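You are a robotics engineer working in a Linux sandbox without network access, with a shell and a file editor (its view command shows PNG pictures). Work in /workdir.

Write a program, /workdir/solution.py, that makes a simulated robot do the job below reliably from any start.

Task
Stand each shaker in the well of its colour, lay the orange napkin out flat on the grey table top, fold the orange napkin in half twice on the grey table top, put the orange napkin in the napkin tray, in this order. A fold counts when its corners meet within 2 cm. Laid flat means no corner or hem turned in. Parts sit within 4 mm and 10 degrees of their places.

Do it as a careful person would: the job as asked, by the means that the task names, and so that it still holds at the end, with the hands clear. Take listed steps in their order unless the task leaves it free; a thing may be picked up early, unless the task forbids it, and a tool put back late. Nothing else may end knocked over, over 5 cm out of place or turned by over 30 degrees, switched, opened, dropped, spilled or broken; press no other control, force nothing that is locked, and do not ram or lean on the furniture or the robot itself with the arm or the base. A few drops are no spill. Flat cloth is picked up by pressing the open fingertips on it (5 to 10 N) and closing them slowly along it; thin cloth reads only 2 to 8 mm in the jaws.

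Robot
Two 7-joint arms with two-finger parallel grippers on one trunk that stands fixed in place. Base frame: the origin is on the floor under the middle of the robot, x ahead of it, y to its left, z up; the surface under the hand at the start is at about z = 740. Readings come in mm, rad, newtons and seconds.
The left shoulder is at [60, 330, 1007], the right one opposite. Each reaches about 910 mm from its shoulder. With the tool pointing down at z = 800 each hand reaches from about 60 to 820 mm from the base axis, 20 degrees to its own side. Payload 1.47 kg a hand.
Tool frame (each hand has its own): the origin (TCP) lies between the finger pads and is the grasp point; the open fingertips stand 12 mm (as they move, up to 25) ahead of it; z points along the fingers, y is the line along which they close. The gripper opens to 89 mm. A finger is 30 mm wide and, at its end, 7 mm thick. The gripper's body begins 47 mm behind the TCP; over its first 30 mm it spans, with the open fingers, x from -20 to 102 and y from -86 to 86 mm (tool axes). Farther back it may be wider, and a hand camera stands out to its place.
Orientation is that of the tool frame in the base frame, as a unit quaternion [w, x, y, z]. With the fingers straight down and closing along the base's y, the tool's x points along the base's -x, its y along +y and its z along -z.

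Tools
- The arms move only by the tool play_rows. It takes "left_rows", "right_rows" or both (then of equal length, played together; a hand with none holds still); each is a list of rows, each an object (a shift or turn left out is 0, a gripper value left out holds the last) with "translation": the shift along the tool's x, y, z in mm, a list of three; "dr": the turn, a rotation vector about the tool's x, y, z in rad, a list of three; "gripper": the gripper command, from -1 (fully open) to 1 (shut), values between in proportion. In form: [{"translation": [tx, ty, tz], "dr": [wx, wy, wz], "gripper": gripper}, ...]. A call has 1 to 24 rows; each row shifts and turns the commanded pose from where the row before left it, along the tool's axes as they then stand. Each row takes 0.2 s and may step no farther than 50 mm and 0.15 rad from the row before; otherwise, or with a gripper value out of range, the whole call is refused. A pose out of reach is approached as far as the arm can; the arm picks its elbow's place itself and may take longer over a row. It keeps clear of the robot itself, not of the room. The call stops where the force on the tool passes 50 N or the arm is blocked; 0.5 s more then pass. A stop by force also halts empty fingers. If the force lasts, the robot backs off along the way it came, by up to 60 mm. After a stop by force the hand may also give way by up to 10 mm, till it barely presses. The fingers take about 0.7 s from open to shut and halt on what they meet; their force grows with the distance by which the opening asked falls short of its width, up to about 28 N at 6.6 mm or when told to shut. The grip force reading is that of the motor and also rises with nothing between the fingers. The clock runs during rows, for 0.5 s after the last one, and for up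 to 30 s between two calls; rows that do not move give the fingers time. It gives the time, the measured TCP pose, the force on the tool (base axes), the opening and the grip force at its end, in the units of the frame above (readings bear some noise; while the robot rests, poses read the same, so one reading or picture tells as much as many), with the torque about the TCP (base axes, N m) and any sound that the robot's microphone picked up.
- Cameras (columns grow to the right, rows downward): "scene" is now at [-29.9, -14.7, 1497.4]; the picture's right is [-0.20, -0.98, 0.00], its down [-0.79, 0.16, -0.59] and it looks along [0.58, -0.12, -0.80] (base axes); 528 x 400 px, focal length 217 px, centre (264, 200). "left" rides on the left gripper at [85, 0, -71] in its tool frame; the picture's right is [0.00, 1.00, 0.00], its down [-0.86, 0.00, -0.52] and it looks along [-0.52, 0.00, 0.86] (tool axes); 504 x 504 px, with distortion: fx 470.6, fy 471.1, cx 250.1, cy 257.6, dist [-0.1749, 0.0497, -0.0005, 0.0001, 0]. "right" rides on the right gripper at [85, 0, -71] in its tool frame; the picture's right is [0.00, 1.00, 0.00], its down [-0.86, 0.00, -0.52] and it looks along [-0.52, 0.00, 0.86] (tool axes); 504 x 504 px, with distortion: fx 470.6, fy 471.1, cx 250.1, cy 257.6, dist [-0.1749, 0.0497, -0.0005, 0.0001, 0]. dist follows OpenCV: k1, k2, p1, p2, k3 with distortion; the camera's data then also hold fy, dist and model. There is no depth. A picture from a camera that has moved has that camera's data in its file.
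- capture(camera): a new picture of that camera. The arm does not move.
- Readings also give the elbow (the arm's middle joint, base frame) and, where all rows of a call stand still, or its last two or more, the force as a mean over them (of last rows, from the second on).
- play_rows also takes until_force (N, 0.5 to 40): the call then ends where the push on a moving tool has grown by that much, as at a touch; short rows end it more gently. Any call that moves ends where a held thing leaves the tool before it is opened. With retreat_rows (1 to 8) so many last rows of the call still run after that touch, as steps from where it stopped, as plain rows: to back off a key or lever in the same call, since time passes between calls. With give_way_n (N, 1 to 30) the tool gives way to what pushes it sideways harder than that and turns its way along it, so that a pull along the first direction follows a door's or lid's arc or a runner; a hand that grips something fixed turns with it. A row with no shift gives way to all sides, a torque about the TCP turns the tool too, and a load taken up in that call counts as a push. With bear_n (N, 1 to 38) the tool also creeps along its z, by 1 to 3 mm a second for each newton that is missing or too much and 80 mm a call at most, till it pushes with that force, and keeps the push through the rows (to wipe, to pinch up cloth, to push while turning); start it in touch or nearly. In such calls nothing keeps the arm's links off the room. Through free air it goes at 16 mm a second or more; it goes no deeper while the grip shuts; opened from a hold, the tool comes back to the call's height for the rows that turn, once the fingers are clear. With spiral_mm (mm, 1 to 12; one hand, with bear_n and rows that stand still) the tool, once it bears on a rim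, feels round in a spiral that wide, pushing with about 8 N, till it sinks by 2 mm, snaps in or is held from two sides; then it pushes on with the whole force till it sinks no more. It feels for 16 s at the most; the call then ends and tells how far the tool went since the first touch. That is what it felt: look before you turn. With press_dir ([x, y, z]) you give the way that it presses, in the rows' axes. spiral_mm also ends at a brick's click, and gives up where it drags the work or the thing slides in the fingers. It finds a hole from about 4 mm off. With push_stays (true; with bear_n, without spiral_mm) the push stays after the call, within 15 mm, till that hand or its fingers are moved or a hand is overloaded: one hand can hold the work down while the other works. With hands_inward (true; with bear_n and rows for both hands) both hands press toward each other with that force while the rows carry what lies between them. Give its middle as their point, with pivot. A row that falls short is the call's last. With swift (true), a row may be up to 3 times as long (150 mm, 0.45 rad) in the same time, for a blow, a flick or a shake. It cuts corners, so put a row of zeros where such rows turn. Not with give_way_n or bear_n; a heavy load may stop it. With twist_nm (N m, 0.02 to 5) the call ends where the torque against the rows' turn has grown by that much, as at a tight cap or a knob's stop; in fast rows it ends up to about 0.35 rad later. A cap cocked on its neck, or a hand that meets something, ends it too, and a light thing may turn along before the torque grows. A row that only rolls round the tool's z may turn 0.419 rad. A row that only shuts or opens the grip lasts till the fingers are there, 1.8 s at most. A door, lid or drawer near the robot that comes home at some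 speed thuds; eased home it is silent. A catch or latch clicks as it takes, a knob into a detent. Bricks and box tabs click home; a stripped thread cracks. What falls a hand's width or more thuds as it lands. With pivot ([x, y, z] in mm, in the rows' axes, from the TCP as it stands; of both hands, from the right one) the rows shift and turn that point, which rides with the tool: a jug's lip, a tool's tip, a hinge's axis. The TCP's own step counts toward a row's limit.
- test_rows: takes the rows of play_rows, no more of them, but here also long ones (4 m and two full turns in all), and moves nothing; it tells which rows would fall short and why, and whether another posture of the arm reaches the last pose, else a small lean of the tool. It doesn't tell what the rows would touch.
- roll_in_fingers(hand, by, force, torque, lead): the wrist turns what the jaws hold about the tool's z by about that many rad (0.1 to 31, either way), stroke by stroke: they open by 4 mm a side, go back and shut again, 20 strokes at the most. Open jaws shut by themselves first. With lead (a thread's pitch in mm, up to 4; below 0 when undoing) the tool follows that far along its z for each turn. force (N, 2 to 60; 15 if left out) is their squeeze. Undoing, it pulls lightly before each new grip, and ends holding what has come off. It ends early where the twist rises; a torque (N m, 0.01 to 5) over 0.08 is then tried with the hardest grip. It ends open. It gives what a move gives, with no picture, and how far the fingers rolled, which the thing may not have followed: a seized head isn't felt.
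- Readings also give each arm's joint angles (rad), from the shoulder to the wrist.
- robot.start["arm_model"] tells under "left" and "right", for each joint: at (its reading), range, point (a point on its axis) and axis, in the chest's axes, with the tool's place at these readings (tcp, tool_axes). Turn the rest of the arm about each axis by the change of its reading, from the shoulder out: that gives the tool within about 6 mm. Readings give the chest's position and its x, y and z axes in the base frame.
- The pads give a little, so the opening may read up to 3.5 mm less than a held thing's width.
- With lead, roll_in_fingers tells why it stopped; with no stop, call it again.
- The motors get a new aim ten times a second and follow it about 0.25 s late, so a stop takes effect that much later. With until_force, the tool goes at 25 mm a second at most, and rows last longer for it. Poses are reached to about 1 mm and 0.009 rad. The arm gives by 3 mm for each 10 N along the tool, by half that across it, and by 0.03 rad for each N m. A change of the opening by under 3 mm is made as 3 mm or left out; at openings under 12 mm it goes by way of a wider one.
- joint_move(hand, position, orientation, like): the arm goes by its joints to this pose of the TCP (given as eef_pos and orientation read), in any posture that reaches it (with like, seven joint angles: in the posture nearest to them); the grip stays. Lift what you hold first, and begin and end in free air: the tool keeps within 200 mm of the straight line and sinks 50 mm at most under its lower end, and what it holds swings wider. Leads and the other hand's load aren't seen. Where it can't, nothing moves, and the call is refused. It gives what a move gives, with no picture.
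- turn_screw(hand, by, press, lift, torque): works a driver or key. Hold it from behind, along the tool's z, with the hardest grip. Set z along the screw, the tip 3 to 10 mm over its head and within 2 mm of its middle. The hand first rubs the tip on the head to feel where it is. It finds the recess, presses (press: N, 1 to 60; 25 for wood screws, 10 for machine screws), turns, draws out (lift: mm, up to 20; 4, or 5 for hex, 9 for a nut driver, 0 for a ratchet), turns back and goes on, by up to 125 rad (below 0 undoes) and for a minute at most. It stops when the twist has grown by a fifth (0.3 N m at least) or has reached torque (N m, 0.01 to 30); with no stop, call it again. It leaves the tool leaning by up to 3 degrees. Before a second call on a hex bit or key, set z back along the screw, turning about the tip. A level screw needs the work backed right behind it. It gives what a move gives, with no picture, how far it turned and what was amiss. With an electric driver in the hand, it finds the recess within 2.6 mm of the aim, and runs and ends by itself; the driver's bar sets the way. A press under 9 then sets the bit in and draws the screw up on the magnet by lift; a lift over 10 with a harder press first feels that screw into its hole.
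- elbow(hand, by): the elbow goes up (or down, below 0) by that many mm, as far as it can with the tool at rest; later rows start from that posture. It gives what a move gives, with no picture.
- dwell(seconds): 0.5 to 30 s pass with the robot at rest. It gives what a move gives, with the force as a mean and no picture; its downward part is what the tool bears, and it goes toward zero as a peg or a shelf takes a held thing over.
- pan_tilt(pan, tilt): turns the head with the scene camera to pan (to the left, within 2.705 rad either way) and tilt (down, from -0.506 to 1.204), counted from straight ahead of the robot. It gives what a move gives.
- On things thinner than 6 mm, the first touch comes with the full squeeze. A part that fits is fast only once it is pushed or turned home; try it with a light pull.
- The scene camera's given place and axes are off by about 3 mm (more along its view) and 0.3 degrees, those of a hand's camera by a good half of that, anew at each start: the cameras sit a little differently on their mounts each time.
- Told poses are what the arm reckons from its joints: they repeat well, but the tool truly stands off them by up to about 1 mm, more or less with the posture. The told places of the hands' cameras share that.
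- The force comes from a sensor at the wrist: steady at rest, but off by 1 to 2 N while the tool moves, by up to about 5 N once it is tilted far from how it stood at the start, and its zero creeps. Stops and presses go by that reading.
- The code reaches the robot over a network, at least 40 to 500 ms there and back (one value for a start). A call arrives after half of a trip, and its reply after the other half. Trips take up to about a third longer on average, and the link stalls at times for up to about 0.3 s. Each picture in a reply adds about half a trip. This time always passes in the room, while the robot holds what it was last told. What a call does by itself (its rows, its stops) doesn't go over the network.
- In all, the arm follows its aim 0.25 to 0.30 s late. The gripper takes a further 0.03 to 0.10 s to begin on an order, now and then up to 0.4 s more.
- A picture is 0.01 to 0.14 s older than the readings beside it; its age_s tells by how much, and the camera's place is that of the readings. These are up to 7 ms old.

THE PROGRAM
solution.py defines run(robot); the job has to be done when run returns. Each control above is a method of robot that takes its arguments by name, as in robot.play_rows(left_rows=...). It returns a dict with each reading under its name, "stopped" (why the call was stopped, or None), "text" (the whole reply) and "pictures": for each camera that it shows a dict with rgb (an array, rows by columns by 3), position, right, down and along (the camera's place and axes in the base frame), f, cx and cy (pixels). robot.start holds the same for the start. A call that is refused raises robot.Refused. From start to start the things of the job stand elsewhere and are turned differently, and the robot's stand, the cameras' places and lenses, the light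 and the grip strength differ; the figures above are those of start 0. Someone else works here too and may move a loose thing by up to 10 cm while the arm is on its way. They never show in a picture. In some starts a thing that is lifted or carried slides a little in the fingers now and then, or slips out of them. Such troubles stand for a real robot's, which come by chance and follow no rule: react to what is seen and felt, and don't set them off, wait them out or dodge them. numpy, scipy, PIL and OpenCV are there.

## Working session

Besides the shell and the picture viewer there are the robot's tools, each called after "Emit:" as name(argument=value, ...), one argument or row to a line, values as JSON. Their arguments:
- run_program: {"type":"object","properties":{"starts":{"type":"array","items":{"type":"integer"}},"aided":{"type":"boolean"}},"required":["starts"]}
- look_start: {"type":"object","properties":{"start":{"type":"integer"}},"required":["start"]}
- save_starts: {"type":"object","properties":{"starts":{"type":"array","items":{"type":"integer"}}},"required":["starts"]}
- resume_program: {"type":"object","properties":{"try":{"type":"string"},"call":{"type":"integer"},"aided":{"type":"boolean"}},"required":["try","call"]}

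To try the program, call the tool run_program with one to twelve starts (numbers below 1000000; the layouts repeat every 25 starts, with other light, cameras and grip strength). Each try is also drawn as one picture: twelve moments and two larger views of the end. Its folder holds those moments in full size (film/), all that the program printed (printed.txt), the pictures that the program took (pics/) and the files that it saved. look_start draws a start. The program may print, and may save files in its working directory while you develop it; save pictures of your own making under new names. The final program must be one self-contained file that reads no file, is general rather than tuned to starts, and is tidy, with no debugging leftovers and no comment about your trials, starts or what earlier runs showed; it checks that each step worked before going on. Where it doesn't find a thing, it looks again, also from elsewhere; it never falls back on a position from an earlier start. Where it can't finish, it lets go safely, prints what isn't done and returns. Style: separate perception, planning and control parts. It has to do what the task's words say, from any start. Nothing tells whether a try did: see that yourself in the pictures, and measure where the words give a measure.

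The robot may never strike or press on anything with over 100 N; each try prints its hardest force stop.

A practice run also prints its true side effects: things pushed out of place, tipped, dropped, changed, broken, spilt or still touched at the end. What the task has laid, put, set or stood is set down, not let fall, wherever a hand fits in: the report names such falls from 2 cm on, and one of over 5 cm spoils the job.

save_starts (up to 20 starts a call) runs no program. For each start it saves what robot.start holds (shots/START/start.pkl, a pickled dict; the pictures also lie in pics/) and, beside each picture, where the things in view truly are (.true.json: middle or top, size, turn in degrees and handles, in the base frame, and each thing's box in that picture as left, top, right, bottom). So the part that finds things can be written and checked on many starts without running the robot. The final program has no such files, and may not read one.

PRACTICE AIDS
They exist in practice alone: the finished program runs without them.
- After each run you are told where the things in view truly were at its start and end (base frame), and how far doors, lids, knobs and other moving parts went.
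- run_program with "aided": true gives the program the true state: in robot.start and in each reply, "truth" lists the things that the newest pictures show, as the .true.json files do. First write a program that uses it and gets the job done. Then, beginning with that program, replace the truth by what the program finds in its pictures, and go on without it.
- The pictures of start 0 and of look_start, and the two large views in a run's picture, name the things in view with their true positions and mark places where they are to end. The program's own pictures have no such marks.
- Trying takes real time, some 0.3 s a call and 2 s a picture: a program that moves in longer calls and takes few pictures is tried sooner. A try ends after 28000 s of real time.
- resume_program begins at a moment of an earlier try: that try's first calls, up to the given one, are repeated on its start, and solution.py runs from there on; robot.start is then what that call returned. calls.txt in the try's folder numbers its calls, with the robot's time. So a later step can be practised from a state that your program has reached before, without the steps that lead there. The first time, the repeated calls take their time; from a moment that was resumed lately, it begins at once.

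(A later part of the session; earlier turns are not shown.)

```bash
cd /workdir && cat src/a_head.py src/c_napkin.py src/f_control.py
```

```text
"""Stand the shakers in their wells, spread the napkin, fold it twice and lay it in the tray.

Lengths are in mm, angles in rad, forces in N; places are in the base frame unless named otherwise.
The file has five parts: geometry, perception, planning, control and the job's steps.
"""
import copy
import math
from dataclasses import dataclass, field, replace
from functools import lru_cache
from itertools import permutations, product, zip_longest

import cv2
import numpy as np
from scipy import ndimage
from scipy.optimize import linear_sum_assignment
from scipy.spatial import KDTree
from scipy.spatial.transform import Rotation

HANDS = ("left", "right")
TABLE_Z, TABLE_DEPTH = 740.0, 718.0

COLOURS = ("red", "yellow", "green", "black", "blue")   # the wells' order along the stand
SHAKER_RADIUS, SHAKER_HEIGHT = 18.0, 64.0
CAP_HOLE_CIRCLE = 8.0                                   # radius on which six of a cap's seven holes lie
FILLING_SIZE, FILLING_OFFSET = (50.0, 34.0), 5.0        # the filling's middle lies this far toward the foot
STAND_SIZE = (288.0, 60.0)
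STAND_TOP = TABLE_Z + 22.0
WELL_PITCH, WELL_RADIUS, RING_RADIUS = 56.0, 19.0, 25.3
WELL_FLOOR = TABLE_Z + 8.0
TRAY_SIZE, TRAY_WALL = (196.0, 196.0), 8.0
TRAY_RIM, TRAY_FLOOR = TABLE_Z + 24.0, TABLE_Z + 5.0
NAPKIN_SIDE = 273.0

FULL_GAP = 89.0
CAMERA_IN_TOOL = np.array([85.0, 0.0, -71.0])
CAMERA_PITCH = 0.546                                    # at this tilt of the tool its camera looks straight down
UP = np.array([0.0, 0.0, 1.0])


class Trouble(Exception):
    """A step did not work out as planned."""


# ======================================================================================================
# Geometry
# ======================================================================================================

def norm(v):
    return float(np.linalg.norm(v))


def unit(v):
    v = np.asarray(v, float)
    return v / (np.linalg.norm(v) + 1e-12)


def heading(angle):
    return np.array([math.cos(angle), math.sin(angle)])


def azimuth(v):
    return math.atan2(v[1], v[0])


def left_of(v):
    return np.array([-v[1], v[0]])


def wrap(angle, period=2 * math.pi):
    return (angle + period / 2) % period - period / 2


def at_height(xy, z):
    """Points of the plan, given a height."""
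    xy = np.asarray(xy, float)[..., :2]
    return np.concatenate([xy, np.full(xy.shape[:-1] + (1,), float(z))], axis=-1)


def turn_matrix(vector):
    return Rotation.from_rotvec(vector).as_matrix()


def turn_vector(matrix):
    return Rotation.from_matrix(matrix).as_rotvec()


def tool_frame(yaw, tilt=0.0):
    """Tool axes with the fingers down and the camera's side toward yaw; tilt swings the tips toward yaw."""
    out = at_height(heading(yaw), 0.0)
    z = out * math.sin(tilt) - UP * math.cos(tilt)
    x = out * math.cos(tilt) + UP * math.sin(tilt)
    return np.column_stack([x, np.cross(z, x), z])


def leaned(frame, toward, angle):
    """The frame with the tool's back end leaned toward a direction of the plan."""
    return turn_matrix(angle * at_height(left_of(unit(toward)), 0.0)) @ frame


def closing_yaw(direction, near):
    """Of the two yaws at which the fingers close along this direction, the one nearest to a given yaw."""
    return near + wrap(azimuth(direction) + math.pi / 2 - near, math.pi)


def fingertip_pose(xy, height, frame):
    """The tool pose that has the shut fingers' tips at this height over the table."""
    return at_height(xy, TABLE_Z + height) - tip_length(0.0) * frame[:, 2], frame


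def camera_pose(place, yaw=0.0, tilt=CAMERA_PITCH):
    """The tool pose that brings the hand's camera to this place."""
    frame = tool_frame(yaw, tilt)
    return np.asarray(place, float) - frame @ CAMERA_IN_TOOL, frame


def tip_length(gap):
    """How far the fingertips stand ahead of the TCP; the fingers swing on links."""
    return math.sqrt(61.6 ** 2 - (gap / 2 - 6.0) ** 2) - 36.1


def gripper_boxes(gap):
    """The gripper as boxes (low corner, high corner) in the tool frame; the fingers' boxes come first."""
    tip, inner = tip_length(gap), gap / 2
    elbow_y, elbow_z = np.interp(gap, [0, 44, 89], [54, 73, 87]), np.interp(gap, [0, 44, 89], [-35, -46, -64])
    half = [((-16, inner, tip - 9), (16, inner + 7.5, tip)),
            ((-16, inner, tip - 40), (16, inner + 14.5, tip - 8)),
            ((-16, inner + 1, -50), (16, inner + 17, tip - 40)),
            ((-16, max(inner - 10, 0), -50), (16, inner + 1, tip - 50))]
    for share in (0.33, 0.66, 1.0):
        y = inner + 17 + share * (elbow_y - inner - 17)
        z = tip - 44 + (share - 0.33) * (elbow_z - tip + 44)
        half.append(((-9, y - 16, z - 22), (9, y, z)))
    boxes = []
    for low, high in half:
        boxes += [(low, high), ((low[0], -high[1], low[2]), (high[0], -low[1], high[2]))]
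    boxes += [((-26, -53, -100), (26, 53, -47)), ((-38, -50, -250), (38, 50, -100)),
              ((-58, -16, -121), (-30, 16, -79)), ((72, -14, -101), (109, 14, -64))]
    return [(np.array(low, float), np.array(high, float)) for low, high in boxes]


@dataclass
class Slab:
    """An upright box on the table, such as the stand or the tray."""
    centre: np.ndarray
    yaw: float
    size: tuple
    top: float

    def point(self, along, across=0.0):
        axis = heading(self.yaw)
        return self.centre + along * axis + across * left_of(axis)

    def outline(self):
        """Points all round its edge."""
        shares = np.linspace(-0.5, 0.5, 17)
        return np.array([self.point(*np.multiply(pair, self.size)) for share in shares for end in (-0.5, 0.5)
                         for pair in ((share, end), (end, share))])

    def moved(self, shift, turn):
        return replace(self, centre=self.centre + shift, yaw=self.yaw + turn)

    def distance(self, xy):
        """Signed distance in the plan from the outline."""
        axis = heading(self.yaw)
        offset = np.asarray(xy)[..., :2] - self.centre
        over = np.abs(np.stack([offset @ axis, offset @ left_of(axis)], -1)) - np.array(self.size) / 2
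        return np.linalg.norm(np.maximum(over, 0), axis=-1) + np.minimum(over.max(-1), 0)


@dataclass
class Quad:
    """A four-sided outline in the plan; its corners run anticlockwise, side k from corner k to corner k + 1."""
    corners: np.ndarray

    @property
    def centre(self):
        return self.corners.mean(0)

    @property
    def sides(self):
        return np.roll(self.corners, -1, 0) - self.corners

    @property
    def lengths(self):
        return np.linalg.norm(self.sides, axis=1)

    def facing(self, direction):
        """The same outline, numbered so that side 0 is the one that faces this direction."""
        first = np.argmax([-left_of(unit(side)) @ direction for side in self.sides])
        return Quad(np.roll(self.corners, -first, 0))

    def diagonal(self, k):
        """The direction in which corner k points."""
        return unit(self.corners[k] - self.corners[k - 2])


def well_of(stand, colour):
    return stand.point((COLOURS.index(colour) - 2) * WELL_PITCH)


class Grid:
    """A raster over the plan; rows run along x and columns along y."""

    def __init__(self, low, high, step):
        self.low, self.step = np.array(low, float), float(step)
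        axes = [np.arange(a, b + step / 2, step) for a, b in zip(low, high)]
        self.xy = np.stack(np.meshgrid(*axes, indexing="ij"), -1)
        self.shape = self.xy.shape[:2]

    @classmethod
    def around(cls, centre, half, step):
        return cls(np.asarray(centre)[:2] - half, np.asarray(centre)[:2] + half, step)

    def place(self, cells):
        return self.low + np.asarray(cells, float) * self.step

    def read(self, layer, xy, order=1):
        """The layer's values at points of the plan; zero outside the raster."""
        cells = (np.asarray(xy, float)[..., :2] - self.low) / self.step
        values = ndimage.map_coordinates(layer.astype(np.float32), cells.reshape(-1, 2).T, order=order)
        return values.reshape(cells.shape[:-1])


# ---- napkin ------------------------------------------------------------------------------------------

@dataclass
class Corner:
    """A sharp tip of the napkin's outline, so many mm along that outline."""
    tip: np.ndarray
    outward: np.ndarray
    quality: float
    along: int
    bared: float        # how far both hems run straight from the tip


def orange_mask(colours):
    hue, saturation, value = hsv(colours)
    return (hue > 6) & (hue < 25) & (saturation > 0.42) & (value > 0.06)


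def fit_line(points):
    """A point and the direction of the straight line through these points, strays being left out."""
    weight = np.ones(len(points))
    for scale in (8.0, 4.0, 2.0, 2.0):
        middle = np.average(points, axis=0, weights=weight)
        way = np.linalg.svd((points - middle) * np.sqrt(weight)[:, None], full_matrices=False)[2][0]
        weight = 1 / (1 + ((points - middle) @ left_of(way) / scale) ** 2)
    return middle, way


def crossing_of(first, second):
    (a, u), (b, v) = first, second
    return a + u * np.linalg.lstsq(np.column_stack([u, -v]), b - a, rcond=None)[0][0]


class Napkin:
    """The napkin as one picture shows it from above."""

    def __init__(self, picture, grid, z):
        self.grid, self.z = grid, z
        self.colours, seen = picture.top_view(grid, z)
        mask = ndimage.binary_closing(orange_mask(self.colours) & seen, iterations=1)
        labels, count = ndimage.label(ndimage.binary_opening(mask, iterations=int(5 / grid.step)))
        sizes = np.bincount(labels.ravel())[1:] * grid.step ** 2
        if count == 0 or sizes.max() < 600:
            raise Trouble("the napkin is not in view")
        body = labels == 1 + sizes.argmax()
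        self.mask = ndimage.binary_fill_holes(ndimage.binary_dilation(body, iterations=int(12 / grid.step), mask=mask))
        self.spread = self.mask.sum() * (grid.step / NAPKIN_SIDE) ** 2      # the share of it that shows
        self.centre = grid.xy[self.mask].mean(0)
        self.in_view = ndimage.minimum_filter(seen, int(12 / grid.step), mode="constant")
        self.cut_off = bool((self.mask & ~self.in_view).any())
        self.outline = self._outline()
        self.corners = self._corners()
        self.quad = self._quad()

    def _outline(self):
        """The outline, anticlockwise, with a point every mm."""
        contours, _ = cv2.findContours(self.mask.astype(np.uint8), cv2.RETR_EXTERNAL, cv2.CHAIN_APPROX_NONE)
        points = self.grid.place(max(contours, key=len)[:, 0, ::-1])
        points = ndimage.gaussian_filter1d(points, 1.0, axis=0, mode="wrap")
        if cv2.contourArea(points.astype(np.float32), oriented=True) < 0:
            points = points[::-1]
        lengths = np.concatenate([[0], np.cumsum(np.linalg.norm(np.diff(points, axis=0), axis=1))])
        return np.column_stack([np.interp(np.arange(0, lengths[-1]), lengths, points[:, k]) for k in range(2)])

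    def _corners(self):
        """Tips where two straight stretches of the outline meet; a fold is rounded and gets a low quality."""
        points = self.outline
        before, after = np.roll(points, 12, 0) - points, np.roll(points, -12, 0) - points
        opening = (np.arctan2(before[:, 1], before[:, 0]) - np.arctan2(after[:, 1], after[:, 0])) % (2 * math.pi)
        sharpest = (opening == ndimage.minimum_filter1d(opening, 21, mode="wrap")) & (opening < math.radians(132))
        corners = []
        for index in np.flatnonzero(sharpest):
            legs = [points[(index + sign * np.arange(4, 19)) % len(points)] for sign in (-1, 1)]
            lines = [(middle, way * np.sign(way @ (middle - points[index]))) for middle, way in map(fit_line, legs)]
            angle = math.acos(np.clip(lines[0][1] @ lines[1][1], -1, 1))
            tip = crossing_of(*lines)
            if math.radians(40) < angle < math.radians(135) and self.grid.read(self.in_view, tip, order=0):
                bluntness = max(norm(tip - points[index]) * math.tan(angle / 2) - 1.5, 0)
                bend = max(np.abs((leg - middle) @ left_of(way)).max() for leg, (middle, way) in zip(legs, lines))
                quality = math.exp(-((angle - math.pi / 2) / 0.45) ** 2 - (bluntness / 1.8) ** 2 - max(bend - 0.4, 0) ** 2)
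                strays = [np.abs((points[(index + sign * np.arange(4, 60)) % len(points)] - middle) @ left_of(way))
                          for sign, (middle, way) in zip((-1, 1), lines)]
                bared = 4.0 + np.argmax(np.append(np.maximum(*strays) > 5.0, True))
                corners.append(Corner(tip, -unit(lines[0][1] + lines[1][1]), quality, int(index), bared))
        return corners

    def _quad(self):
        """The four straight lines that follow the outline best, away from its corners."""
        box = cv2.boxPoints(cv2.minAreaRect(self.outline.astype(np.float32))).astype(float)
        box = Quad(box[np.argsort([azimuth(corner - box.mean(0)) for corner in box])])
        offsets = self.outline - box.corners[:, None]
        depths = np.array([offset @ left_of(unit(side)) for offset, side in zip(offsets, box.sides)])
        lines = []
        for k, side in enumerate(box.sides):
            share = offsets[k] @ side / (side @ side)
            points = self.outline[(depths.argmin(0) == k) & (np.abs(share - 0.5) < 0.42)]
            lines.append(fit_line(points) if len(points) > 20 else (box.corners[k], unit(side)))
        return Quad(np.array([crossing_of(lines[k - 1], lines[k]) for k in range(4)]))

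    def corner_gaps(self):
        """How far the cloth stays short of each corner of its quad."""
        return np.linalg.norm(self.outline - self.quad.corners[:, None], axis=-1).min(1)

    def depths(self):
        """How far each point of the outline lies inside the quad."""
        return np.min([(self.outline - corner) @ left_of(unit(side)) for corner, side in zip(self.quad.corners, self.quad.sides)], axis=0)

    def raggedness(self):
        return float(np.abs(self.depths()).max())

    def waviness(self, first, second):
        """How far the outline between two corners strays from the straight line."""
        hem = np.roll(self.outline, -first.along, 0)[:(second.along - first.along) % len(self.outline)]
        return float(np.abs((hem - first.tip) @ left_of(unit(second.tip - first.tip))).max())

    def rumpling(self):
        """The area, in square mm, over which shading shows ridges or edges inside the outline."""
        grey = np.log(self.colours[..., 0] + 0.02)
        weight = ndimage.binary_erosion(self.mask, iterations=2).astype(np.float32)
        fine, coarse = (cv2.GaussianBlur(grey * weight, (0, 0), sigma / self.grid.step)
                        / (cv2.GaussianBlur(weight, (0, 0), sigma / self.grid.step) + 1e-6) for sigma in (1.0, 5.0))
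        inside = ndimage.binary_erosion(self.mask, iterations=int(7 / self.grid.step))
        return float((inside & (np.abs(fine - coarse) > 0.05)).sum() * self.grid.step ** 2)

    def is_unmoved(self, picture):
        """Whether a later picture, which may show only a part of it, agrees with this one."""
        colours, seen = picture.top_view(self.grid, self.z)
        seen &= np.linalg.norm(self.grid.xy - picture.place[:2], axis=-1) < 220.0
        orange = ndimage.binary_closing(orange_mask(colours), iterations=2)
        differs = ndimage.binary_opening((orange != self.mask) & seen & self.in_view, iterations=int(5 / self.grid.step))
        return differs.sum() * self.grid.step ** 2 < 500.0


def corner_shift(picture, quad, numbers, z):
    """How far these corners of a quad have moved, as a close picture shows them; zero if it shows none."""
    close = Napkin(picture, Grid.around(quad.corners[numbers].mean(0), 120, 0.8), z)
    shifts = [corner.tip - quad.corners[k] for corner in close.corners for k in numbers
              if norm(corner.tip - quad.corners[k]) < 35 and corner.outward @ quad.diagonal(k) > 0.85]
    return np.mean(shifts, axis=0) if shifts else np.zeros(2)


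def find_napkin(pictures):
    """The middle of the largest orange patch on the table, or None."""
    colours, seen = mosaic(pictures, SURVEY_GRID, TABLE_Z + 10)
    labels, count = ndimage.label(ndimage.binary_opening(orange_mask(colours) & seen, iterations=6))
    if count == 0:
        return None
    return SURVEY_GRID.xy[labels == 1 + np.bincount(labels.ravel())[1:].argmax()].mean(0)


def without_camera_error(quads, yaws):
    """A quad from two views at different yaws: the error of the camera's mount turns with the yaw and drops out."""
    first, second = quads[0], quads[1].facing(-left_of(quads[0].sides[0]))
    seen = [quad.centre @ [1, 1j] for quad in (first, second)]
    turns = np.exp(1j * np.array(yaws))
    centre = (seen[0] * turns[1] - seen[1] * turns[0]) / (turns[1] - turns[0])
    return Quad((first.corners - first.centre + second.corners - second.centre) / 2 + [centre.real, centre.imag])


def bare_table(pictures, table, slabs):
    """For each cell of the survey grid, how far it lies inside the table top that is bare but for the napkin."""
    grid = SURVEY_GRID
    colours, seen = mosaic(pictures, grid, TABLE_Z)
    colours = cv2.GaussianBlur(colours, (0, 0), 1.0)
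    _, saturation, value = hsv(colours)
    grey = (saturation < 0.2) & (value > 0.35 * np.median(value[seen]))
    cloth = ndimage.binary_fill_holes(ndimage.binary_opening(orange_mask(colours), iterations=3))
    taken = ndimage.binary_opening(seen & ~grey & ~ndimage.binary_dilation(cloth, iterations=8))
    taken |= ndimage.binary_opening(~seen, iterations=12) | (table.margin(grid.xy) < 0)
    for slab in slabs:
        taken |= slab.distance(grid.xy) < 2.0
    return (ndimage.distance_transform_edt(~taken) - ndimage.distance_transform_edt(taken)) * grid.step


# ======================================================================================================
# Control
# ======================================================================================================

EASY_POSTURE = [0.0, 0.0, 0.0, 1.8, 0.0, 1.3, 0.0]      # elbow up, wrist in the middle of its range
REST = {"left": camera_pose((400, 400, 1230)), "right": camera_pose((400, -400, 1230))}
TRAVEL_Z = TABLE_Z + 130.0                              # above this the fingers pass over everything


@dataclass
class Step:
    """A waypoint of one hand; what is None stays as it is. It takes at least so many rows."""
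    position: np.ndarray = None
    frame: np.ndarray = None
    gap: float = None
    rows: int = 1


class Arms:
    """The robot's hands and cameras, moved in terms of base-frame poses."""

    def __init__(self, robot):
        self.robot = robot
        self.readings = dict(robot.start)
        self.tints = {}

    def _take(self, reply):
        self.readings.update(reply)
        return reply

    def pose(self, hand):
        w, x, y, z = self.readings[hand + "_orientation"]
        return np.array(self.readings[hand + "_eef_pos"], float), Rotation.from_quat([x, y, z, w]).as_matrix()

    def position(self, hand):
        return self.pose(hand)[0]

    def gap(self, hand):
        return self.readings[hand + "_finger_gap"]

    def force(self, hand):
        return np.array(self.readings[hand + "_contact_force"], float)

    def look(self, camera):
        """A new picture, with the camera's colour cast taken out."""
        data = self._take(self.robot.capture(camera=camera))["pictures"][camera]
        picture = Picture(data, self.pose(camera), self.gap(camera)) if camera in HANDS else Picture(data)
        if camera not in self.tints:
            self.tints[camera] = picture.table_tint().astype(np.float32)
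        picture.rgb /= self.tints[camera]
        return picture

    def _rows(self, ways, pace):
        """Rows for each hand's list of steps; the hands reach their n-th steps together."""
        poses = {hand: self.pose(hand) for hand in ways}
        rows = {hand: [] for hand in ways}
        for steps in zip_longest(*ways.values(), fillvalue=Step()):
            legs, count = {}, 1
            for hand, step in zip(ways, steps):
                position, frame = poses[hand]
                shift = np.zeros(3) if step.position is None else step.position - position
                turn = np.zeros(3) if step.frame is None else turn_vector(frame.T @ step.frame)
                legs[hand] = (frame, shift, turn, step.gap)
                poses[hand] = (position + shift, frame @ turn_matrix(turn))
                count = max(count, step.rows, math.ceil(norm(shift) / pace), math.ceil(norm(turn) / 0.14))
            for hand, (frame, shift, turn, gap) in legs.items():
                for k in range(count):
                    row = {"translation": ((frame @ turn_matrix(turn * k / count)).T @ shift / count).tolist(),
                           "dr": (turn / count).tolist()}
                    if gap is not None:
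                        row["gripper"] = float(np.clip(1 - 2 * gap / FULL_GAP, -1, 1))
                    rows[hand].append(row)
        return rows

    def move(self, ways, pace=48.0, **options):
        """Play {hand: [Step, ...]} at up to pace mm a row. Returns why it was stopped, or None."""
        rows = self._rows(ways, pace)
        for first in range(0, len(next(iter(rows.values()))), 24):
            batch = {hand + "_rows": rows[hand][first:first + 24] for hand in rows}
            stopped = self._take(self.robot.play_rows(**batch, **options))["stopped"]
            if stopped:
                return stopped
        return None

    def is_at(self, hand, position, frame, within=5.0):
        now, axes = self.pose(hand)
        return norm(now - position) < within and norm(turn_vector(axes.T @ frame)) < 0.06

    def can_reach(self, hand, position, frame):
        """Whether the arm gets there from its present posture."""
        now, axes = self.pose(hand)
        row = {"translation": (axes.T @ (position - now)).tolist(), "dr": turn_vector(axes.T @ frame).tolist()}
        return "fall short" not in self.robot.test_rows(**{hand + "_rows": [row]})["text"]

    def swing(self, hand, position, frame):
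        """Go by the joints into an easy posture; for free air only."""
        x, y, z, w = Rotation.from_matrix(frame).as_quat()
        try:
            self._take(self.robot.joint_move(hand=hand, position=[float(v) for v in position],
                                             orientation=[float(v) for v in (w, x, y, z)], like=EASY_POSTURE))
        except self.robot.Refused as refusal:
            raise Trouble(f"the {hand} arm cannot get there: {refusal}") from refusal

    def travel(self, goals, gap=None, descent=0.0):
        """Take empty hands to {hand: (position, frame)} over the things on the table, able to descend so far from there."""
        ways = {}
        for hand, (position, frame) in goals.items():
            now = self.position(hand)
            ways[hand] = [Step(at_height(now, max(now[2], TRAVEL_Z))),
                          Step(at_height(position, max(position[2], TRAVEL_Z)), frame, gap), Step(position)]
        self.move(ways)
        for hand, (position, frame) in goals.items():
            if not self.is_at(hand, position, frame) or descent and not self.can_reach(hand, position - descent * UP, frame):
                now = self.position(hand)
                self.move({hand: [Step(at_height(now, max(now[2], TRAVEL_Z + 60)))]})
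                self.swing(hand, at_height(position, max(position[2], TRAVEL_Z + 60)), frame)
                self.move({hand: [Step(position, frame, gap)]})
                if not self.is_at(hand, position, frame):
                    raise Trouble(f"the {hand} hand fell short of {np.round(position)}")

    def rest(self, *hands):
        away = {hand: REST[hand] for hand in hands or HANDS if not self.is_at(hand, *REST[hand])}
        if away:
            self.travel(away, FULL_GAP)

    def settle(self, hand, position, frame):
        """Come to rest at a pose, as exactly as the arm allows."""
        for _ in range(3):
            self.move({hand: [Step(position, frame), Step(rows=2)]}, pace=25.0)
            if norm(self.position(hand) - position) < 0.35:
                break

    def feel_down(self, hand, z, force):
        """Go down to this height, or till the hand meets something. Returns whether it did."""
        return bool(self.move({hand: [Step(at_height(self.position(hand), z))]}, pace=4.0, until_force=force))

    def set_gap(self, gap, *hands):
        self.move({hand: [Step(gap=gap)] for hand in hands})

    def down_in_tool(self, hand):
        return (self.pose(hand)[1].T @ -UP).tolist()

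    def fingertips(self, hand):
        position, frame = self.pose(hand)
        return position + tip_length(self.gap(hand)) * frame[:, 2]

    def yaw(self, hand):
        return azimuth(self.pose(hand)[1][:, 0])

    def make_way(self, hand, xy):
        """Rest this hand well to its side of a place where the other is going to work."""
        position, frame = REST[hand]
        goal = np.array([position[0], SIDES[hand] * max(abs(position[1]), SIDES[hand] * xy[1] + 280.0), position[2]])
        if not self.is_at(hand, goal, frame):
            self.travel({hand: (goal, frame)}, FULL_GAP)

    def hover(self, strokes):
        """Bring the fingers over their strokes, where their cameras see the cloth below."""
        self.travel({hand: (at_height(stroke.start, TRAVEL_Z), stroke.frame) for hand, stroke in strokes.items()},
                    max(stroke.gaps[0] for stroke in strokes.values()), TRAVEL_Z - TABLE_Z - 20.0)

    def touch_down(self, strokes, floor=0.0):
        """Lower the fingertips onto the cloth where their strokes start."""
        poses = {hand: fingertip_pose(stroke.start, floor + 12.0, stroke.frame) for hand, stroke in strokes.items()}
        self.move({hand: [Step(position + 16 * UP, frame, strokes[hand].gaps[0]), Step(position, rows=2)]
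                   for hand, (position, frame) in poses.items()})
        for hand, pose in poses.items():
            if not self.is_at(hand, *pose):
                raise Trouble(f"the {hand} hand does not get down to the cloth")
            self.feel_down(hand, TABLE_Z + 10.0, 3.0)

    def rub(self, strokes, force):
        """Run the strokes slowly, with the fingertips pressed down by this force."""
        count = math.ceil(max(max(abs(s.gaps[1] - s.gaps[0]), norm(s.end - s.start)) for s in strokes.values()) / 6.5)
        ways = {}
        for hand, stroke in strokes.items():
            # A row that only works the grip would last till the fingers stand still, hence the slight rise.
            shift = at_height(stroke.end - stroke.start, 0.02 * count)
            ways[hand] = [Step(rows=4), *(Step(self.position(hand) + share * shift, gap=np.interp(share, (0, 1), stroke.gaps))
                                          for share in np.linspace(0, 1, count + 1)[1:]), Step(rows=4)]
        self.move(ways, bear_n=force, press_dir=self.down_in_tool(next(iter(strokes))))

    def holds(self, hand, width):
        return abs(self.gap(hand) - width) < 5.0

    def is_gripping(self, hand):
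        return self.gap(hand) > 20.0 and self.readings[hand + "_grasp_force"] > 8.0

    def holds_cloth(self, hand, least=0.3):
        return least < self.gap(hand) < 16.0

    def carry_cloth(self, waypoints, pace):
        """Take the cloth through a list of {hand: (position, frame)}; the hands must arrive with it."""
        stopped = self.move({hand: [Step(*waypoint[hand]) for waypoint in waypoints] for hand in waypoints[0]}, pace)
        for hand, pose in waypoints[-1].items():
            if not self.holds_cloth(hand):
                raise Trouble(f"the napkin has slipped from the {hand} hand")
        for hand, pose in waypoints[-1].items():
            if not self.is_at(hand, *pose, within=14.0):
                raise Trouble(f"the {hand} hand has fallen short with the napkin: {stopped}")

    def lift(self, height, *hands):
        self.move({hand: [Step(self.position(hand) + height * UP)] for hand in hands}, pace=15.0)
```

```bash
cd /workdir && cat src/d_plan.py src/g_shakers.py
```

```text
# ======================================================================================================
# Planning
# ======================================================================================================

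SHOULDERS = {"left": np.array([60.0, 330.0, 1007.0]), "right": np.array([60.0, -330.0, 1007.0])}
SIDES = {"left": 1.0, "right": -1.0}
ARM_LENGTH, WRIST_OFFSET, WRIST_TO_TCP = 648.8, 76.0, 247.0
GRASP_DEPTH = 7.0                       # the TCP lies this far under a shaker's cap
PICK_GAP, RELEASE_GAP = 60.0, 44.0
LOOK_RISE = 70.0                        # a shaker is looked at from this far above the grasp
LOOK_BACK = 52.0                        # a well is looked at from this far before it
CARRY_LEVELS = (TRAY_RIM + 9.0, WELL_FLOOR + SHAKER_HEIGHT + 11.0)   # heights of a carried shaker's foot
TILTS = np.radians([20, 30, 38, 45, 52])
LYING_TILT = -0.44                      # of the tool as it takes a lying shaker; it then turns by a right angle
WIDE_GAP = 82.0


@dataclass
class World:
    """What is known of the things on the table."""
    table: Table = None
    stand: Slab = None
    tray: Slab = None
    bare: np.ndarray = None                             # see bare_table
    standing: dict = field(default_factory=dict)        # colour -> centre of the cap
    lying: dict = field(default_factory=dict)           # colour -> Slab
    stand_shifts: list = field(default_factory=list)    # the (shift, turn) of the stand that are yet to be undone
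    napkin: np.ndarray = None                           # its middle
    work_area: Slab = None                              # where it is spread; points away from the robot
    folds: int = 0                                      # made since it last lay flat
    smoothings: int = 0                                 # of its corners, since it was last laid down
    hangs: int = 0                                      # since it was last drawn out or folded
    misses: int = 0                                     # of the pinch that is due
    chance: np.random.Generator = field(default_factory=lambda: np.random.default_rng(0))
    closed: np.ndarray = None                           # the direction in which its first crease, later its closed corner, faces

    def is_home(self, colour):
        cap = self.standing.get(colour)
        return cap is not None and norm(cap[:2] - well_of(self.stand, colour)) < 6.0

    def floor(self, xy):
        """The height over the table of the surface at this place."""
        return TRAY_FLOOR - TABLE_Z if self.tray.distance(xy) < 0 else 0.0

    def clearance(self, points, skip=()):
        """The least distance from these points to the wall and to anything that stands on the table."""
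        xy, z = points[..., :2], points[..., 2]
        columns = [(np.abs(self.tray.distance(xy) + TRAY_WALL / 2) - TRAY_WALL / 2, TRAY_RIM)]
        columns += [(slab.distance(xy), slab.top) for name, slab in {"stand": self.stand, **self.lying}.items()
                    if name not in skip]
        columns += [(np.linalg.norm(xy - cap[:2], axis=-1) - SHAKER_RADIUS, cap[2])
                    for name, cap in self.standing.items() if name not in skip]
        gaps = [np.hypot(np.maximum(side, 0), np.maximum(z - top, 0)) + np.minimum(np.maximum(side, z - top), 0)
                for side, top in columns]
        return float(np.min(gaps + [self.table.to_wall(xy)]))


@lru_cache(maxsize=None)
def gripper_points(gap):
    """Points on the gripper's surface in the tool frame."""
    clouds = []
    for low, high in gripper_boxes(gap):
        step = 6.0 if high[2] > -48 and high[1] - low[1] < 40 else 14.0
        cloud = np.stack(np.meshgrid(*[np.linspace(a, b, int((b - a) / step) + 2) for a, b in zip(low, high)]), -1)
        cloud = cloud.reshape(-1, 3)
        clouds.append(cloud[(np.isclose(cloud, low) | np.isclose(cloud, high)).any(1) & (cloud[:, 2] > -170)])
    return np.vstack(clouds)


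def gripper_clearance(world, position, frame, gap, skip=()):
    return world.clearance(position + gripper_points(gap) @ frame.T, skip)


def reach_margin(hand, position, frame):
    """How much farther the arm could stretch at this pose."""
    to_shoulder = SHOULDERS[hand] - (position - WRIST_TO_TCP * frame[:, 2])
    along = to_shoulder @ frame[:, 2]
    return ARM_LENGTH - math.hypot(along, norm(to_shoulder - along * frame[:, 2]) - WRIST_OFFSET)


def outward_yaw(hand, xy):
    return azimuth(np.asarray(xy)[:2] - SHOULDERS[hand][:2])


def pose_cost(world, hand, position, frame, gap, skip, rise):
    """How awkward a pose is that is approached from above; infinite if it is out of reach or too tight."""
    margin = min(reach_margin(hand, position + lift * UP, frame) for lift in (0.0, rise))
    if margin < 8.0:
        return math.inf
    room = gripper_clearance(world, position, frame, gap, skip)
    if room < 1.0:
        return math.inf
    swing = wrap(azimuth(frame[:, 0]) - outward_yaw(hand, position))
    return 0.5 * swing ** 2 + 3.0 * max(0.0, 1 - room / 10.0) ** 2 + 3.0 * max(0.0, 1 - margin / 40.0) ** 2


def shaker_rims(centre, axis):
    """Points on both rims of a shaker."""
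    across = unit(np.cross(axis, (0.3, 0.5, 0.7)))
    return np.array([centre + end * SHAKER_HEIGHT * axis + SHAKER_RADIUS * turn_matrix(k * math.pi / 6 * axis) @ across
                     for end in (-0.5, 0.5) for k in range(12)])


def is_free(world, colour, poses, load, gap, room):
    """Whether the gripper and its load, points in the tool frame, keep this room on a way through these poses."""
    points = np.vstack([gripper_points(gap), load])
    for (start, frame), (end, last) in zip(poses, poses[1:]):
        turn = turn_vector(frame.T @ last)
        for share in np.linspace(0, 1, int(norm(end - start) / 10 + norm(turn) * 8) + 2):
            if world.clearance(start + share * (end - start) + points @ (frame @ turn_matrix(share * turn)).T, (colour,)) < room:
                return False
    return True


def free_spots(world, near):
    """Bare places within easy reach of both hands, the nearest first."""
    spots = Grid((440, -180), (680, 180), 30.0).xy.reshape(-1, 2)
    spots = [spot for spot in spots[SURVEY_GRID.read(world.bare, spots) > 45.0]
             if norm(spot - world.napkin) > 170.0 and world.clearance(at_height(spot, TABLE_Z)) > 50.0]
    return sorted(spots, key=lambda spot: norm(spot - near))


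# ---- standing shakers --------------------------------------------------------------------------------

def best_yaw(world, hand, cap, tilt, gap, skip):
    """The cheapest way to have the fingers round a shaker with its cap here: (cost, yaw)."""
    outward = outward_yaw(hand, cap)
    return min((pose_cost(world, hand, cap - GRASP_DEPTH * UP, tool_frame(yaw, tilt), gap, skip, LOOK_RISE), yaw)
               for yaw in outward + np.radians(np.arange(-70, 71, 10)))


@dataclass
class Transfer:
    """How one hand takes a standing shaker and sets it down."""
    cost: float
    hand: str
    tilt: float
    pick_yaw: float
    place_yaw: float
    target: np.ndarray      # where its cap is to be


def plan_transfer(world, colour, target):
    """The best transfer of a standing shaker to where its cap shall be, or None."""
    best = None
    for hand, tilt in product(HANDS, TILTS):
        pick_cost, pick_yaw = best_yaw(world, hand, world.standing[colour], tilt, PICK_GAP, (colour,))
        place_cost, place_yaw = best_yaw(world, hand, target, tilt, RELEASE_GAP, (colour,))
        crossing = max(0.0, -SIDES[hand] * (world.standing[colour][1] + target[1]) / 2)
        cost = pick_cost + place_cost + 1.5 * tilt ** 2 + crossing / 100.0
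        if cost < (best.cost if best else math.inf):
            best = Transfer(cost, hand, float(tilt), pick_yaw, place_yaw, target)
    return best


def plan_aside(world, colour):
    """A transfer of a standing shaker to a free spot of the table, or None."""
    spots = free_spots(world, world.standing[colour][:2])[:3]
    return next(filter(None, (plan_transfer(world, colour, at_height(spot, TABLE_Z + SHAKER_HEIGHT)) for spot in spots)), None)


def seated_cap(stand, colour):
    return at_height(well_of(stand, colour), WELL_FLOOR + SHAKER_HEIGHT)


def well_in_reach(stand, colour, margin=16.0):
    cap = seated_cap(stand, colour)
    return any(reach_margin(hand, cap - GRASP_DEPTH * UP, tool_frame(outward_yaw(hand, cap), TILTS[-1])) > margin
               for hand in HANDS)


def plan_carry(world, colour, start, plan):
    """The lowest free way for a held shaker, as tool poses; the last but one is where its well is looked at."""
    before = plan.target[:2] - LOOK_BACK * heading(plan.place_yaw)
    side = left_of(unit(before - start[:2]))
    yaws = (plan.pick_yaw, (plan.pick_yaw + plan.place_yaw) / 2, plan.place_yaw, plan.place_yaw)
    ways = [[(at_height(xy, level + SHAKER_HEIGHT - GRASP_DEPTH), tool_frame(yaw, plan.tilt)) for xy, yaw in
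             zip((start, (start[:2] + before) / 2 + bend * side, before, plan.target), yaws)]
            for level in CARRY_LEVELS for bend in (0, 40, -40, 80, -80)]
    load = shaker_rims((GRASP_DEPTH - SHAKER_HEIGHT / 2) * UP, UP) @ tool_frame(0.0, plan.tilt)
    return next((way for way in ways if is_free(world, colour, way, load, 2 * SHAKER_RADIUS, 8.0)), ways[5])


# ---- lying shakers -----------------------------------------------------------------------------------

@dataclass
class Carry:
    """How one hand takes a lying shaker: the first pose is the grasp, the last that at which it is set down."""
    hand: str
    width: float            # of the shaker between the fingers
    poses: list


def cap_ends(shaker):
    """The two ways in which a lying shaker may point, each as a Slab that runs from foot to cap."""
    return [shaker.moved(FILLING_OFFSET * heading(shaker.yaw + flip), flip) for flip in (0.0, math.pi)]


def carry_options(world, colour, shaker, hand, grasp, width, tilts, end_height):
    """Free carries from this grasp to free spots; the tool goes from the first tilt to the second."""
    position, frame = grasp
    swing = wrap(azimuth(frame[:, 0]) - outward_yaw(hand, position))
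    if abs(swing) > 2.75 or pose_cost(world, hand, position, frame, min(width + 24, WIDE_GAP), (colour,), LOOK_RISE) == math.inf:
        return
    centre = at_height(shaker.centre, shaker.top - SHAKER_RADIUS)
    offset = (centre - position) @ frame
    load = (shaker_rims(centre, at_height(heading(shaker.yaw), 0.0)) - position) @ frame
    for level, spot, aside in product((TABLE_Z + 62.0, TABLE_Z + 125.0), free_spots(world, shaker.centre), (0.0, 0.6, -0.6)):
        yaw = outward_yaw(hand, spot) + aside
        stops = [(at_height(shaker.centre, level), frame),
                 (at_height((shaker.centre + spot) / 2, level), tool_frame(yaw + (swing - aside) / 2, tilts[0] / 2)),
                 (at_height(spot, level), tool_frame(yaw)),
                 (at_height(spot, TABLE_Z + 62.0), tool_frame(yaw, tilts[1])),
                 (at_height(spot, TABLE_Z + end_height), tool_frame(yaw, tilts[1]))]
        poses = [(place - axes @ offset, axes) for place, axes in stops]
        if is_free(world, colour, poses[::-1], load, width, 5.0):
            yield abs(swing), Carry(hand, width, [grasp] + poses)
            return


def plan_stand_up(world, colour, shaker):
    """Take a lying shaker from its cap's side and turn it upright; None if that cannot be done."""
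    grasp = at_height(shaker.point(12.0), shaker.top - 4.0), tool_frame(shaker.yaw, LYING_TILT)
    options = [option for hand in HANDS for option in carry_options(
        world, colour, shaker, hand, grasp, 2 * SHAKER_RADIUS, (LYING_TILT, LYING_TILT + math.pi / 2), SHAKER_HEIGHT / 2)]
    return min(options, key=lambda option: option[0])[1] if options else None


def plan_relay(world, colour):
    """Take a lying shaker across or by its ends, and lay it down in the open; None if that cannot be done."""
    shaker = world.lying[colour]
    for tilt, quarter, hand in product((0.0, 0.35, 0.7), range(4), HANDS):
        frame = tool_frame(shaker.yaw + quarter * math.pi / 2, tilt)
        width = SHAKER_HEIGHT if quarter % 2 else 2 * SHAKER_RADIUS
        grasp = at_height(shaker.centre, shaker.top - SHAKER_RADIUS) - (11.0 + 5.0 * tilt) * frame[:, 2], frame
        for swing, carry in carry_options(world, colour, shaker, hand, grasp, width, (tilt, tilt), SHAKER_RADIUS):
            if swing < 1.7:
                return carry
    return None


# ---- stand -------------------------------------------------------------------------------------------

def stand_and_load(world):
    return ("stand", *(colour for colour, cap in world.standing.items() if world.stand.distance(cap) < 0))


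def stand_has_room(world, shift, turn):
    outline = np.vstack([world.stand.moved(share * shift, share * turn).outline() for share in (0.33, 0.66, 1.0)])
    fresh = outline[world.stand.distance(outline) > 20.0]
    return (world.clearance(at_height(outline, TABLE_Z), stand_and_load(world)) > 8.0
            and np.all(SURVEY_GRID.read(world.bare, fresh) > 0.0))


def plan_stand_grip(world, shift, turn):
    """The hand and its two poses that slide the stand by its near end, or None."""
    stand = world.stand
    flip = math.pi * (heading(stand.yaw) @ stand.centre < 0)
    options = []
    for hand, tilt in product(HANDS, TILTS):
        height = TABLE_Z + 4.0 + tip_length(STAND_SIZE[1]) * math.cos(tilt) + 16.0 * math.sin(tilt)
        start, end = ((at_height(slab.centre - (STAND_SIZE[0] / 2 - 12.0) * heading(slab.yaw + flip), height),
                       tool_frame(slab.yaw + flip, tilt)) for slab in (stand, stand.moved(shift, turn)))
        cost = pose_cost(world, hand, *start, WIDE_GAP, ("stand",), LOOK_RISE)
        cost += pose_cost(world, hand, *end, WIDE_GAP, stand_and_load(world), LOOK_RISE)
        options.append((cost, hand, start, end))
    cost, *grip = min(options, key=lambda option: option[0])
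    return grip if cost < math.inf else None


def plan_stand_shift(world):
    """The least (shift, turn) of the stand that brings its empty wells within reach, or None."""
    empty = [colour for colour in COLOURS if not world.is_home(colour)]
    shifts = product(Grid((-120, -100), (20, 100), 10.0).xy.reshape(-1, 2), np.radians(np.arange(-24, 25, 4)))
    for shift, turn in sorted(shifts, key=lambda pair: norm(pair[0]) + 100 * abs(pair[1])):
        moved = world.stand.moved(shift, turn)
        if (all(well_in_reach(moved, colour, 26.0) for colour in empty) and stand_has_room(world, shift, turn)
                and plan_stand_grip(world, shift, turn)):
            return shift, float(turn)
    return None


# ======================================================================================================
# The job's steps
# ======================================================================================================

SURVEYS = (     # places of the hands' cameras; each further set is used only while something is missing
    ({"left": (410, 110, 1270), "right": (410, -310, 1270)}, {"left": (720, 110, 1270), "right": (700, -320, 1270)}),
    ({"left": (540, 320, 1290), "right": (540, -60, 1290)}, {"left": (700, 380, 1270), "right": (690, -90, 1270)}),
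)


def other_hand(hand):
    return HANDS[1 - HANDS.index(hand)]


def interpret(world, above, slanted):
    """Renew what is known from pictures of the whole table. Returns the names of what they do not show."""
    world.table = world.table or find_table(above)
    if world.table is None:
        return ["table's edge"]
    found = {"stand": find_stand(above), "tray": find_tray(above, world.table), "napkin": find_napkin(above)}
    missing = [name for name, thing in found.items() if thing is None]
    for name in found.keys() - missing:
        setattr(world, name, found[name])
    if world.stand is None:
        return missing
    world.standing = name_shakers(above + [slanted], standing_caps(above, world.table, world.stand), world.standing)
    lying = {colour: find_lying(above, colour, world.table, world.stand) for colour in COLOURS if colour not in world.standing}
    world.lying = {colour: shaker for colour, shaker in lying.items() if shaker}
    world.bare = bare_table(above, world.table, [slab for slab in (world.stand, world.tray) if slab])
    return missing + [f"{colour} shaker" for colour, shaker in lying.items() if not shaker]


def survey(arms, world):
    """Look over the whole table, from more places if anything is not seen. Returns the names of what is missing."""
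    arms.rest()
    slanted, above = arms.look("scene"), []
    for stations in SURVEYS:
        for station in stations:
            arms.travel({hand: camera_pose(place) for hand, place in station.items()}, FULL_GAP)
            above += [arms.look(hand) for hand in station]
        missing = interpret(world, above, slanted)
        if not missing:
            break
    return missing


# ---- shakers -----------------------------------------------------------------------------------------

def grip_rigid(arms, hand, position, frame, width, name):
    """From above this pose, lower the open fingers round a thing and shut them on it."""
    arms.move({hand: [Step(position + 42 * UP, frame)]})
    if arms.feel_down(hand, position[2], 4.0):
        raise Trouble(f"the fingers met something on their way round the {name}")
    arms.move({hand: [Step(gap=width + 4), Step(gap=0.0), Step()]})
    if not arms.holds(hand, width):
        raise Trouble(f"the {name} is not in the fingers")


def set_down(arms, hand, z):
    """Lower the held shaker till it rests, at about this height of the TCP, and leave it."""
    arms.move({hand: [Step(at_height(arms.position(hand), min(arms.position(hand)[2], z + 22.0)))]}, pace=25.0)
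    arms.feel_down(hand, z - 12.0, 4.0)
    arms.set_gap(arms.gap(hand) + 12.0, hand)
    arms.lift(50.0, hand)


def grasp_shaker(arms, world, colour, plan):
    """Take a standing shaker after a close look at it."""
    hand, cap, frame = plan.hand, world.standing.pop(colour), tool_frame(plan.pick_yaw, plan.tilt)
    arms.rest(other_hand(hand))
    arms.travel({hand: (cap + (LOOK_RISE - GRASP_DEPTH) * UP, frame)}, PICK_GAP)
    caps = find_caps(arms.look(hand), Grid.around(cap, 24, 0.5), cap[2])
    if not caps:
        raise Trouble(f"the {colour} shaker is not where it stood")
    grip_rigid(arms, hand, at_height(caps[0][1], cap[2] - GRASP_DEPTH), frame, 2 * SHAKER_RADIUS, f"{colour} shaker")


def held_cap(arms, hand, picture, colour):
    cap = measure_cap(picture, arms.position(hand) + GRASP_DEPTH * UP, 12)
    if cap is None or not arms.holds(hand, 2 * SHAKER_RADIUS):
        raise Trouble(f"the {colour} shaker has left the fingers")
    return cap


def seat_shaker(arms, world, colour, hand, height_error):
    """From the place before its well, look at the well and at the held shaker and put the one in the other."""
    picture = arms.look(hand)
    picture.place[2] -= height_error
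    position, frame = arms.pose(hand)
    foot_to_tcp = position - held_cap(arms, hand, picture, colour) + SHAKER_HEIGHT * UP
    well = measure_ring(picture, well_of(world.stand, colour), colour)
    if well is None:
        raise Trouble(f"the {colour} well is not where it was")
    arms.move({hand: [Step(at_height(well + foot_to_tcp[:2], position[2]))]}, pace=25.0)
    arms.settle(hand, at_height(well, STAND_TOP + 5) + foot_to_tcp, frame)
    floor = WELL_FLOOR + foot_to_tcp[2]
    arms.feel_down(hand, floor - 6, 4.0)
    for search in ({}, {"spiral_mm": 4.0}):
        if arms.position(hand)[2] > floor + 8:
            arms.move({hand: [Step(rows=8)]}, bear_n=8.0, press_dir=arms.down_in_tool(hand), **search)
    if arms.position(hand)[2] > floor + 8:
        raise Trouble(f"the {colour} shaker does not enter its well")
    arms.set_gap(RELEASE_GAP, hand)
    arms.lift(40.0, hand)
    world.standing[colour] = at_height(well, WELL_FLOOR + SHAKER_HEIGHT)


def bring_home(arms, world, colour, plan):
    """Carry a standing shaker to its well; if it cannot be seated, it is put back."""
    hand, cap = plan.hand, world.standing[colour]
    grasp_shaker(arms, world, colour, plan)
    start = arms.position(hand)
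    way = [Step(*pose) for pose in plan_carry(world, colour, start, plan)[:-1]]
    height_error = held_cap(arms, hand, arms.look(hand), colour)[2] - cap[2]
    try:
        arms.move({hand: way + [Step()]}, pace=30.0)
        seat_shaker(arms, world, colour, hand, height_error)
    except Trouble:
        if arms.holds(hand, 2 * SHAKER_RADIUS):
            arms.move({hand: [Step(at_height(arms.position(hand), way[-1].position[2]))] + way[::-1]}, pace=30.0)
            set_down(arms, hand, start[2])
        raise


def put_aside(arms, world, colour, plan):
    """Stand a shaker on a free spot of the table."""
    grasp_shaker(arms, world, colour, plan)
    way = plan_carry(world, colour, arms.position(plan.hand), plan)
    if arms.move({plan.hand: [Step(*pose) for pose in way]}, pace=30.0):
        raise Trouble(f"the {colour} shaker has not got to the free spot")
    set_down(arms, plan.hand, plan.target[2] - GRASP_DEPTH)


def carry_lying(arms, colour, carry):
    grip_rigid(arms, carry.hand, *carry.poses[0], carry.width, f"{colour} shaker")
    if arms.move({carry.hand: [Step(*pose) for pose in carry.poses[1:-1]]}, pace=30.0):
        raise Trouble(f"the {colour} shaker has not got to the free spot")
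    set_down(arms, carry.hand, carry.poses[-1][0][2])


def hover_over(arms, carry):
    position, frame = carry.poses[0]
    arms.rest(other_hand(carry.hand))
    arms.travel({carry.hand: (position + LOOK_RISE * UP, frame)}, min(carry.width + 24.0, WIDE_GAP))


def stand_up(arms, world, colour):
    """Find the cap of a lying shaker and turn it upright; one that lies badly is first laid down in the open."""
    for shaker in cap_ends(world.lying[colour]):
        if carry := plan_stand_up(world, colour, shaker):
            hover_over(arms, carry)
            face = lying_cap(arms.look(carry.hand), shaker)
            if face is not None:
                shift = at_height(face - shaker.point(SHAKER_HEIGHT / 2), 0.0)
                carry.poses[:2] = [(position + shift, frame) for position, frame in carry.poses[:2]]
                return carry_lying(arms, colour, carry)
    carry = plan_relay(world, colour)
    if carry is None:
        raise Trouble(f"the {colour} shaker lies where no hand can take it")
    hover_over(arms, carry)
    return carry_lying(arms, colour, carry)


def slide_stand(arms, world, shift, turn):
    """Take the stand by its near end and slide it over the table."""
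    grip = plan_stand_grip(world, shift, turn)
    if grip is None:
        raise Trouble("the stand cannot be slid")
    hand, start, end = grip
    arms.rest(other_hand(hand))
    arms.travel({hand: (start[0] + LOOK_RISE * UP, start[1])}, WIDE_GAP)
    grip_rigid(arms, hand, *start, STAND_SIZE[1], "stand")
    stopped = arms.move({hand: [Step(*end, rows=16)]}, pace=6.0, until_force=20.0)
    arms.set_gap(WIDE_GAP, hand)
    arms.lift(70.0, hand)
    if stopped:
        raise Trouble("the stand has met something")


def seat_standing_shakers(arms, world):
    """Seat the shakers, those of the far wells first; one that cannot go straight to its well is set aside."""
    while todo := [colour for colour in COLOURS if not world.is_home(colour)]:
        todo.sort(key=lambda c: -min(norm(well_of(world.stand, c) - shoulder[:2]) for shoulder in SHOULDERS.values()))
        astray = [colour for colour in todo if world.stand.distance(world.standing[colour]) < 0]
        plans = ((c, plan_transfer(world, c, seated_cap(world.stand, c))) for c in ([] if astray else todo))
        if chosen := next(((colour, plan) for colour, plan in plans if plan), None):
            bring_home(arms, world, *chosen)
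            continue
        plans = ((colour, plan_aside(world, colour)) for colour in astray or todo)
        if chosen := next(((colour, plan) for colour, plan in plans if plan), None):
            return put_aside(arms, world, *chosen)
        raise Trouble("no hand can take the shakers that are left")
    return None


def shaker_round(arms, world):
    """Look, and do what is due next for the shakers. Returns whether they are all home."""
    if missing := survey(arms, world):
        raise Trouble("not in view: " + ", ".join(missing))
    todo = [colour for colour in COLOURS if not world.is_home(colour)]
    if world.lying:
        stand_up(arms, world, next(iter(world.lying)))
    elif not all(well_in_reach(world.stand, colour) for colour in todo):
        shift = plan_stand_shift(world)
        if shift is None:
            raise Trouble("the far wells cannot be brought within reach")
        slide_stand(arms, world, *shift)
        world.stand_shifts.append(shift)
    elif todo:
        seat_standing_shakers(arms, world)
    elif world.stand_shifts:
        shift, turn = world.stand_shifts.pop()
        slide_stand(arms, world, -shift, -turn)
    else:
        return True
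    return False


def free_hands(arms):
    """Set down whatever rigid thing a hand still holds, and draw the hands up."""
    for hand in HANDS:
        if arms.position(hand)[2] < TRAVEL_Z + 30.0:
            if arms.is_gripping(hand):
                arms.feel_down(hand, TABLE_Z + 24.0, 4.0)
            arms.set_gap(max(arms.gap(hand) + 12.0, RELEASE_GAP), hand)
            arms.lift(50.0, hand)


def stand_shakers(arms, world):
    for _ in range(16):
        try:
            if shaker_round(arms, world):
                return
        except Trouble as trouble:
            print(f"Trying again: {trouble}")
            free_hands(arms)
    raise Trouble("the shakers do not all get into their wells")
```

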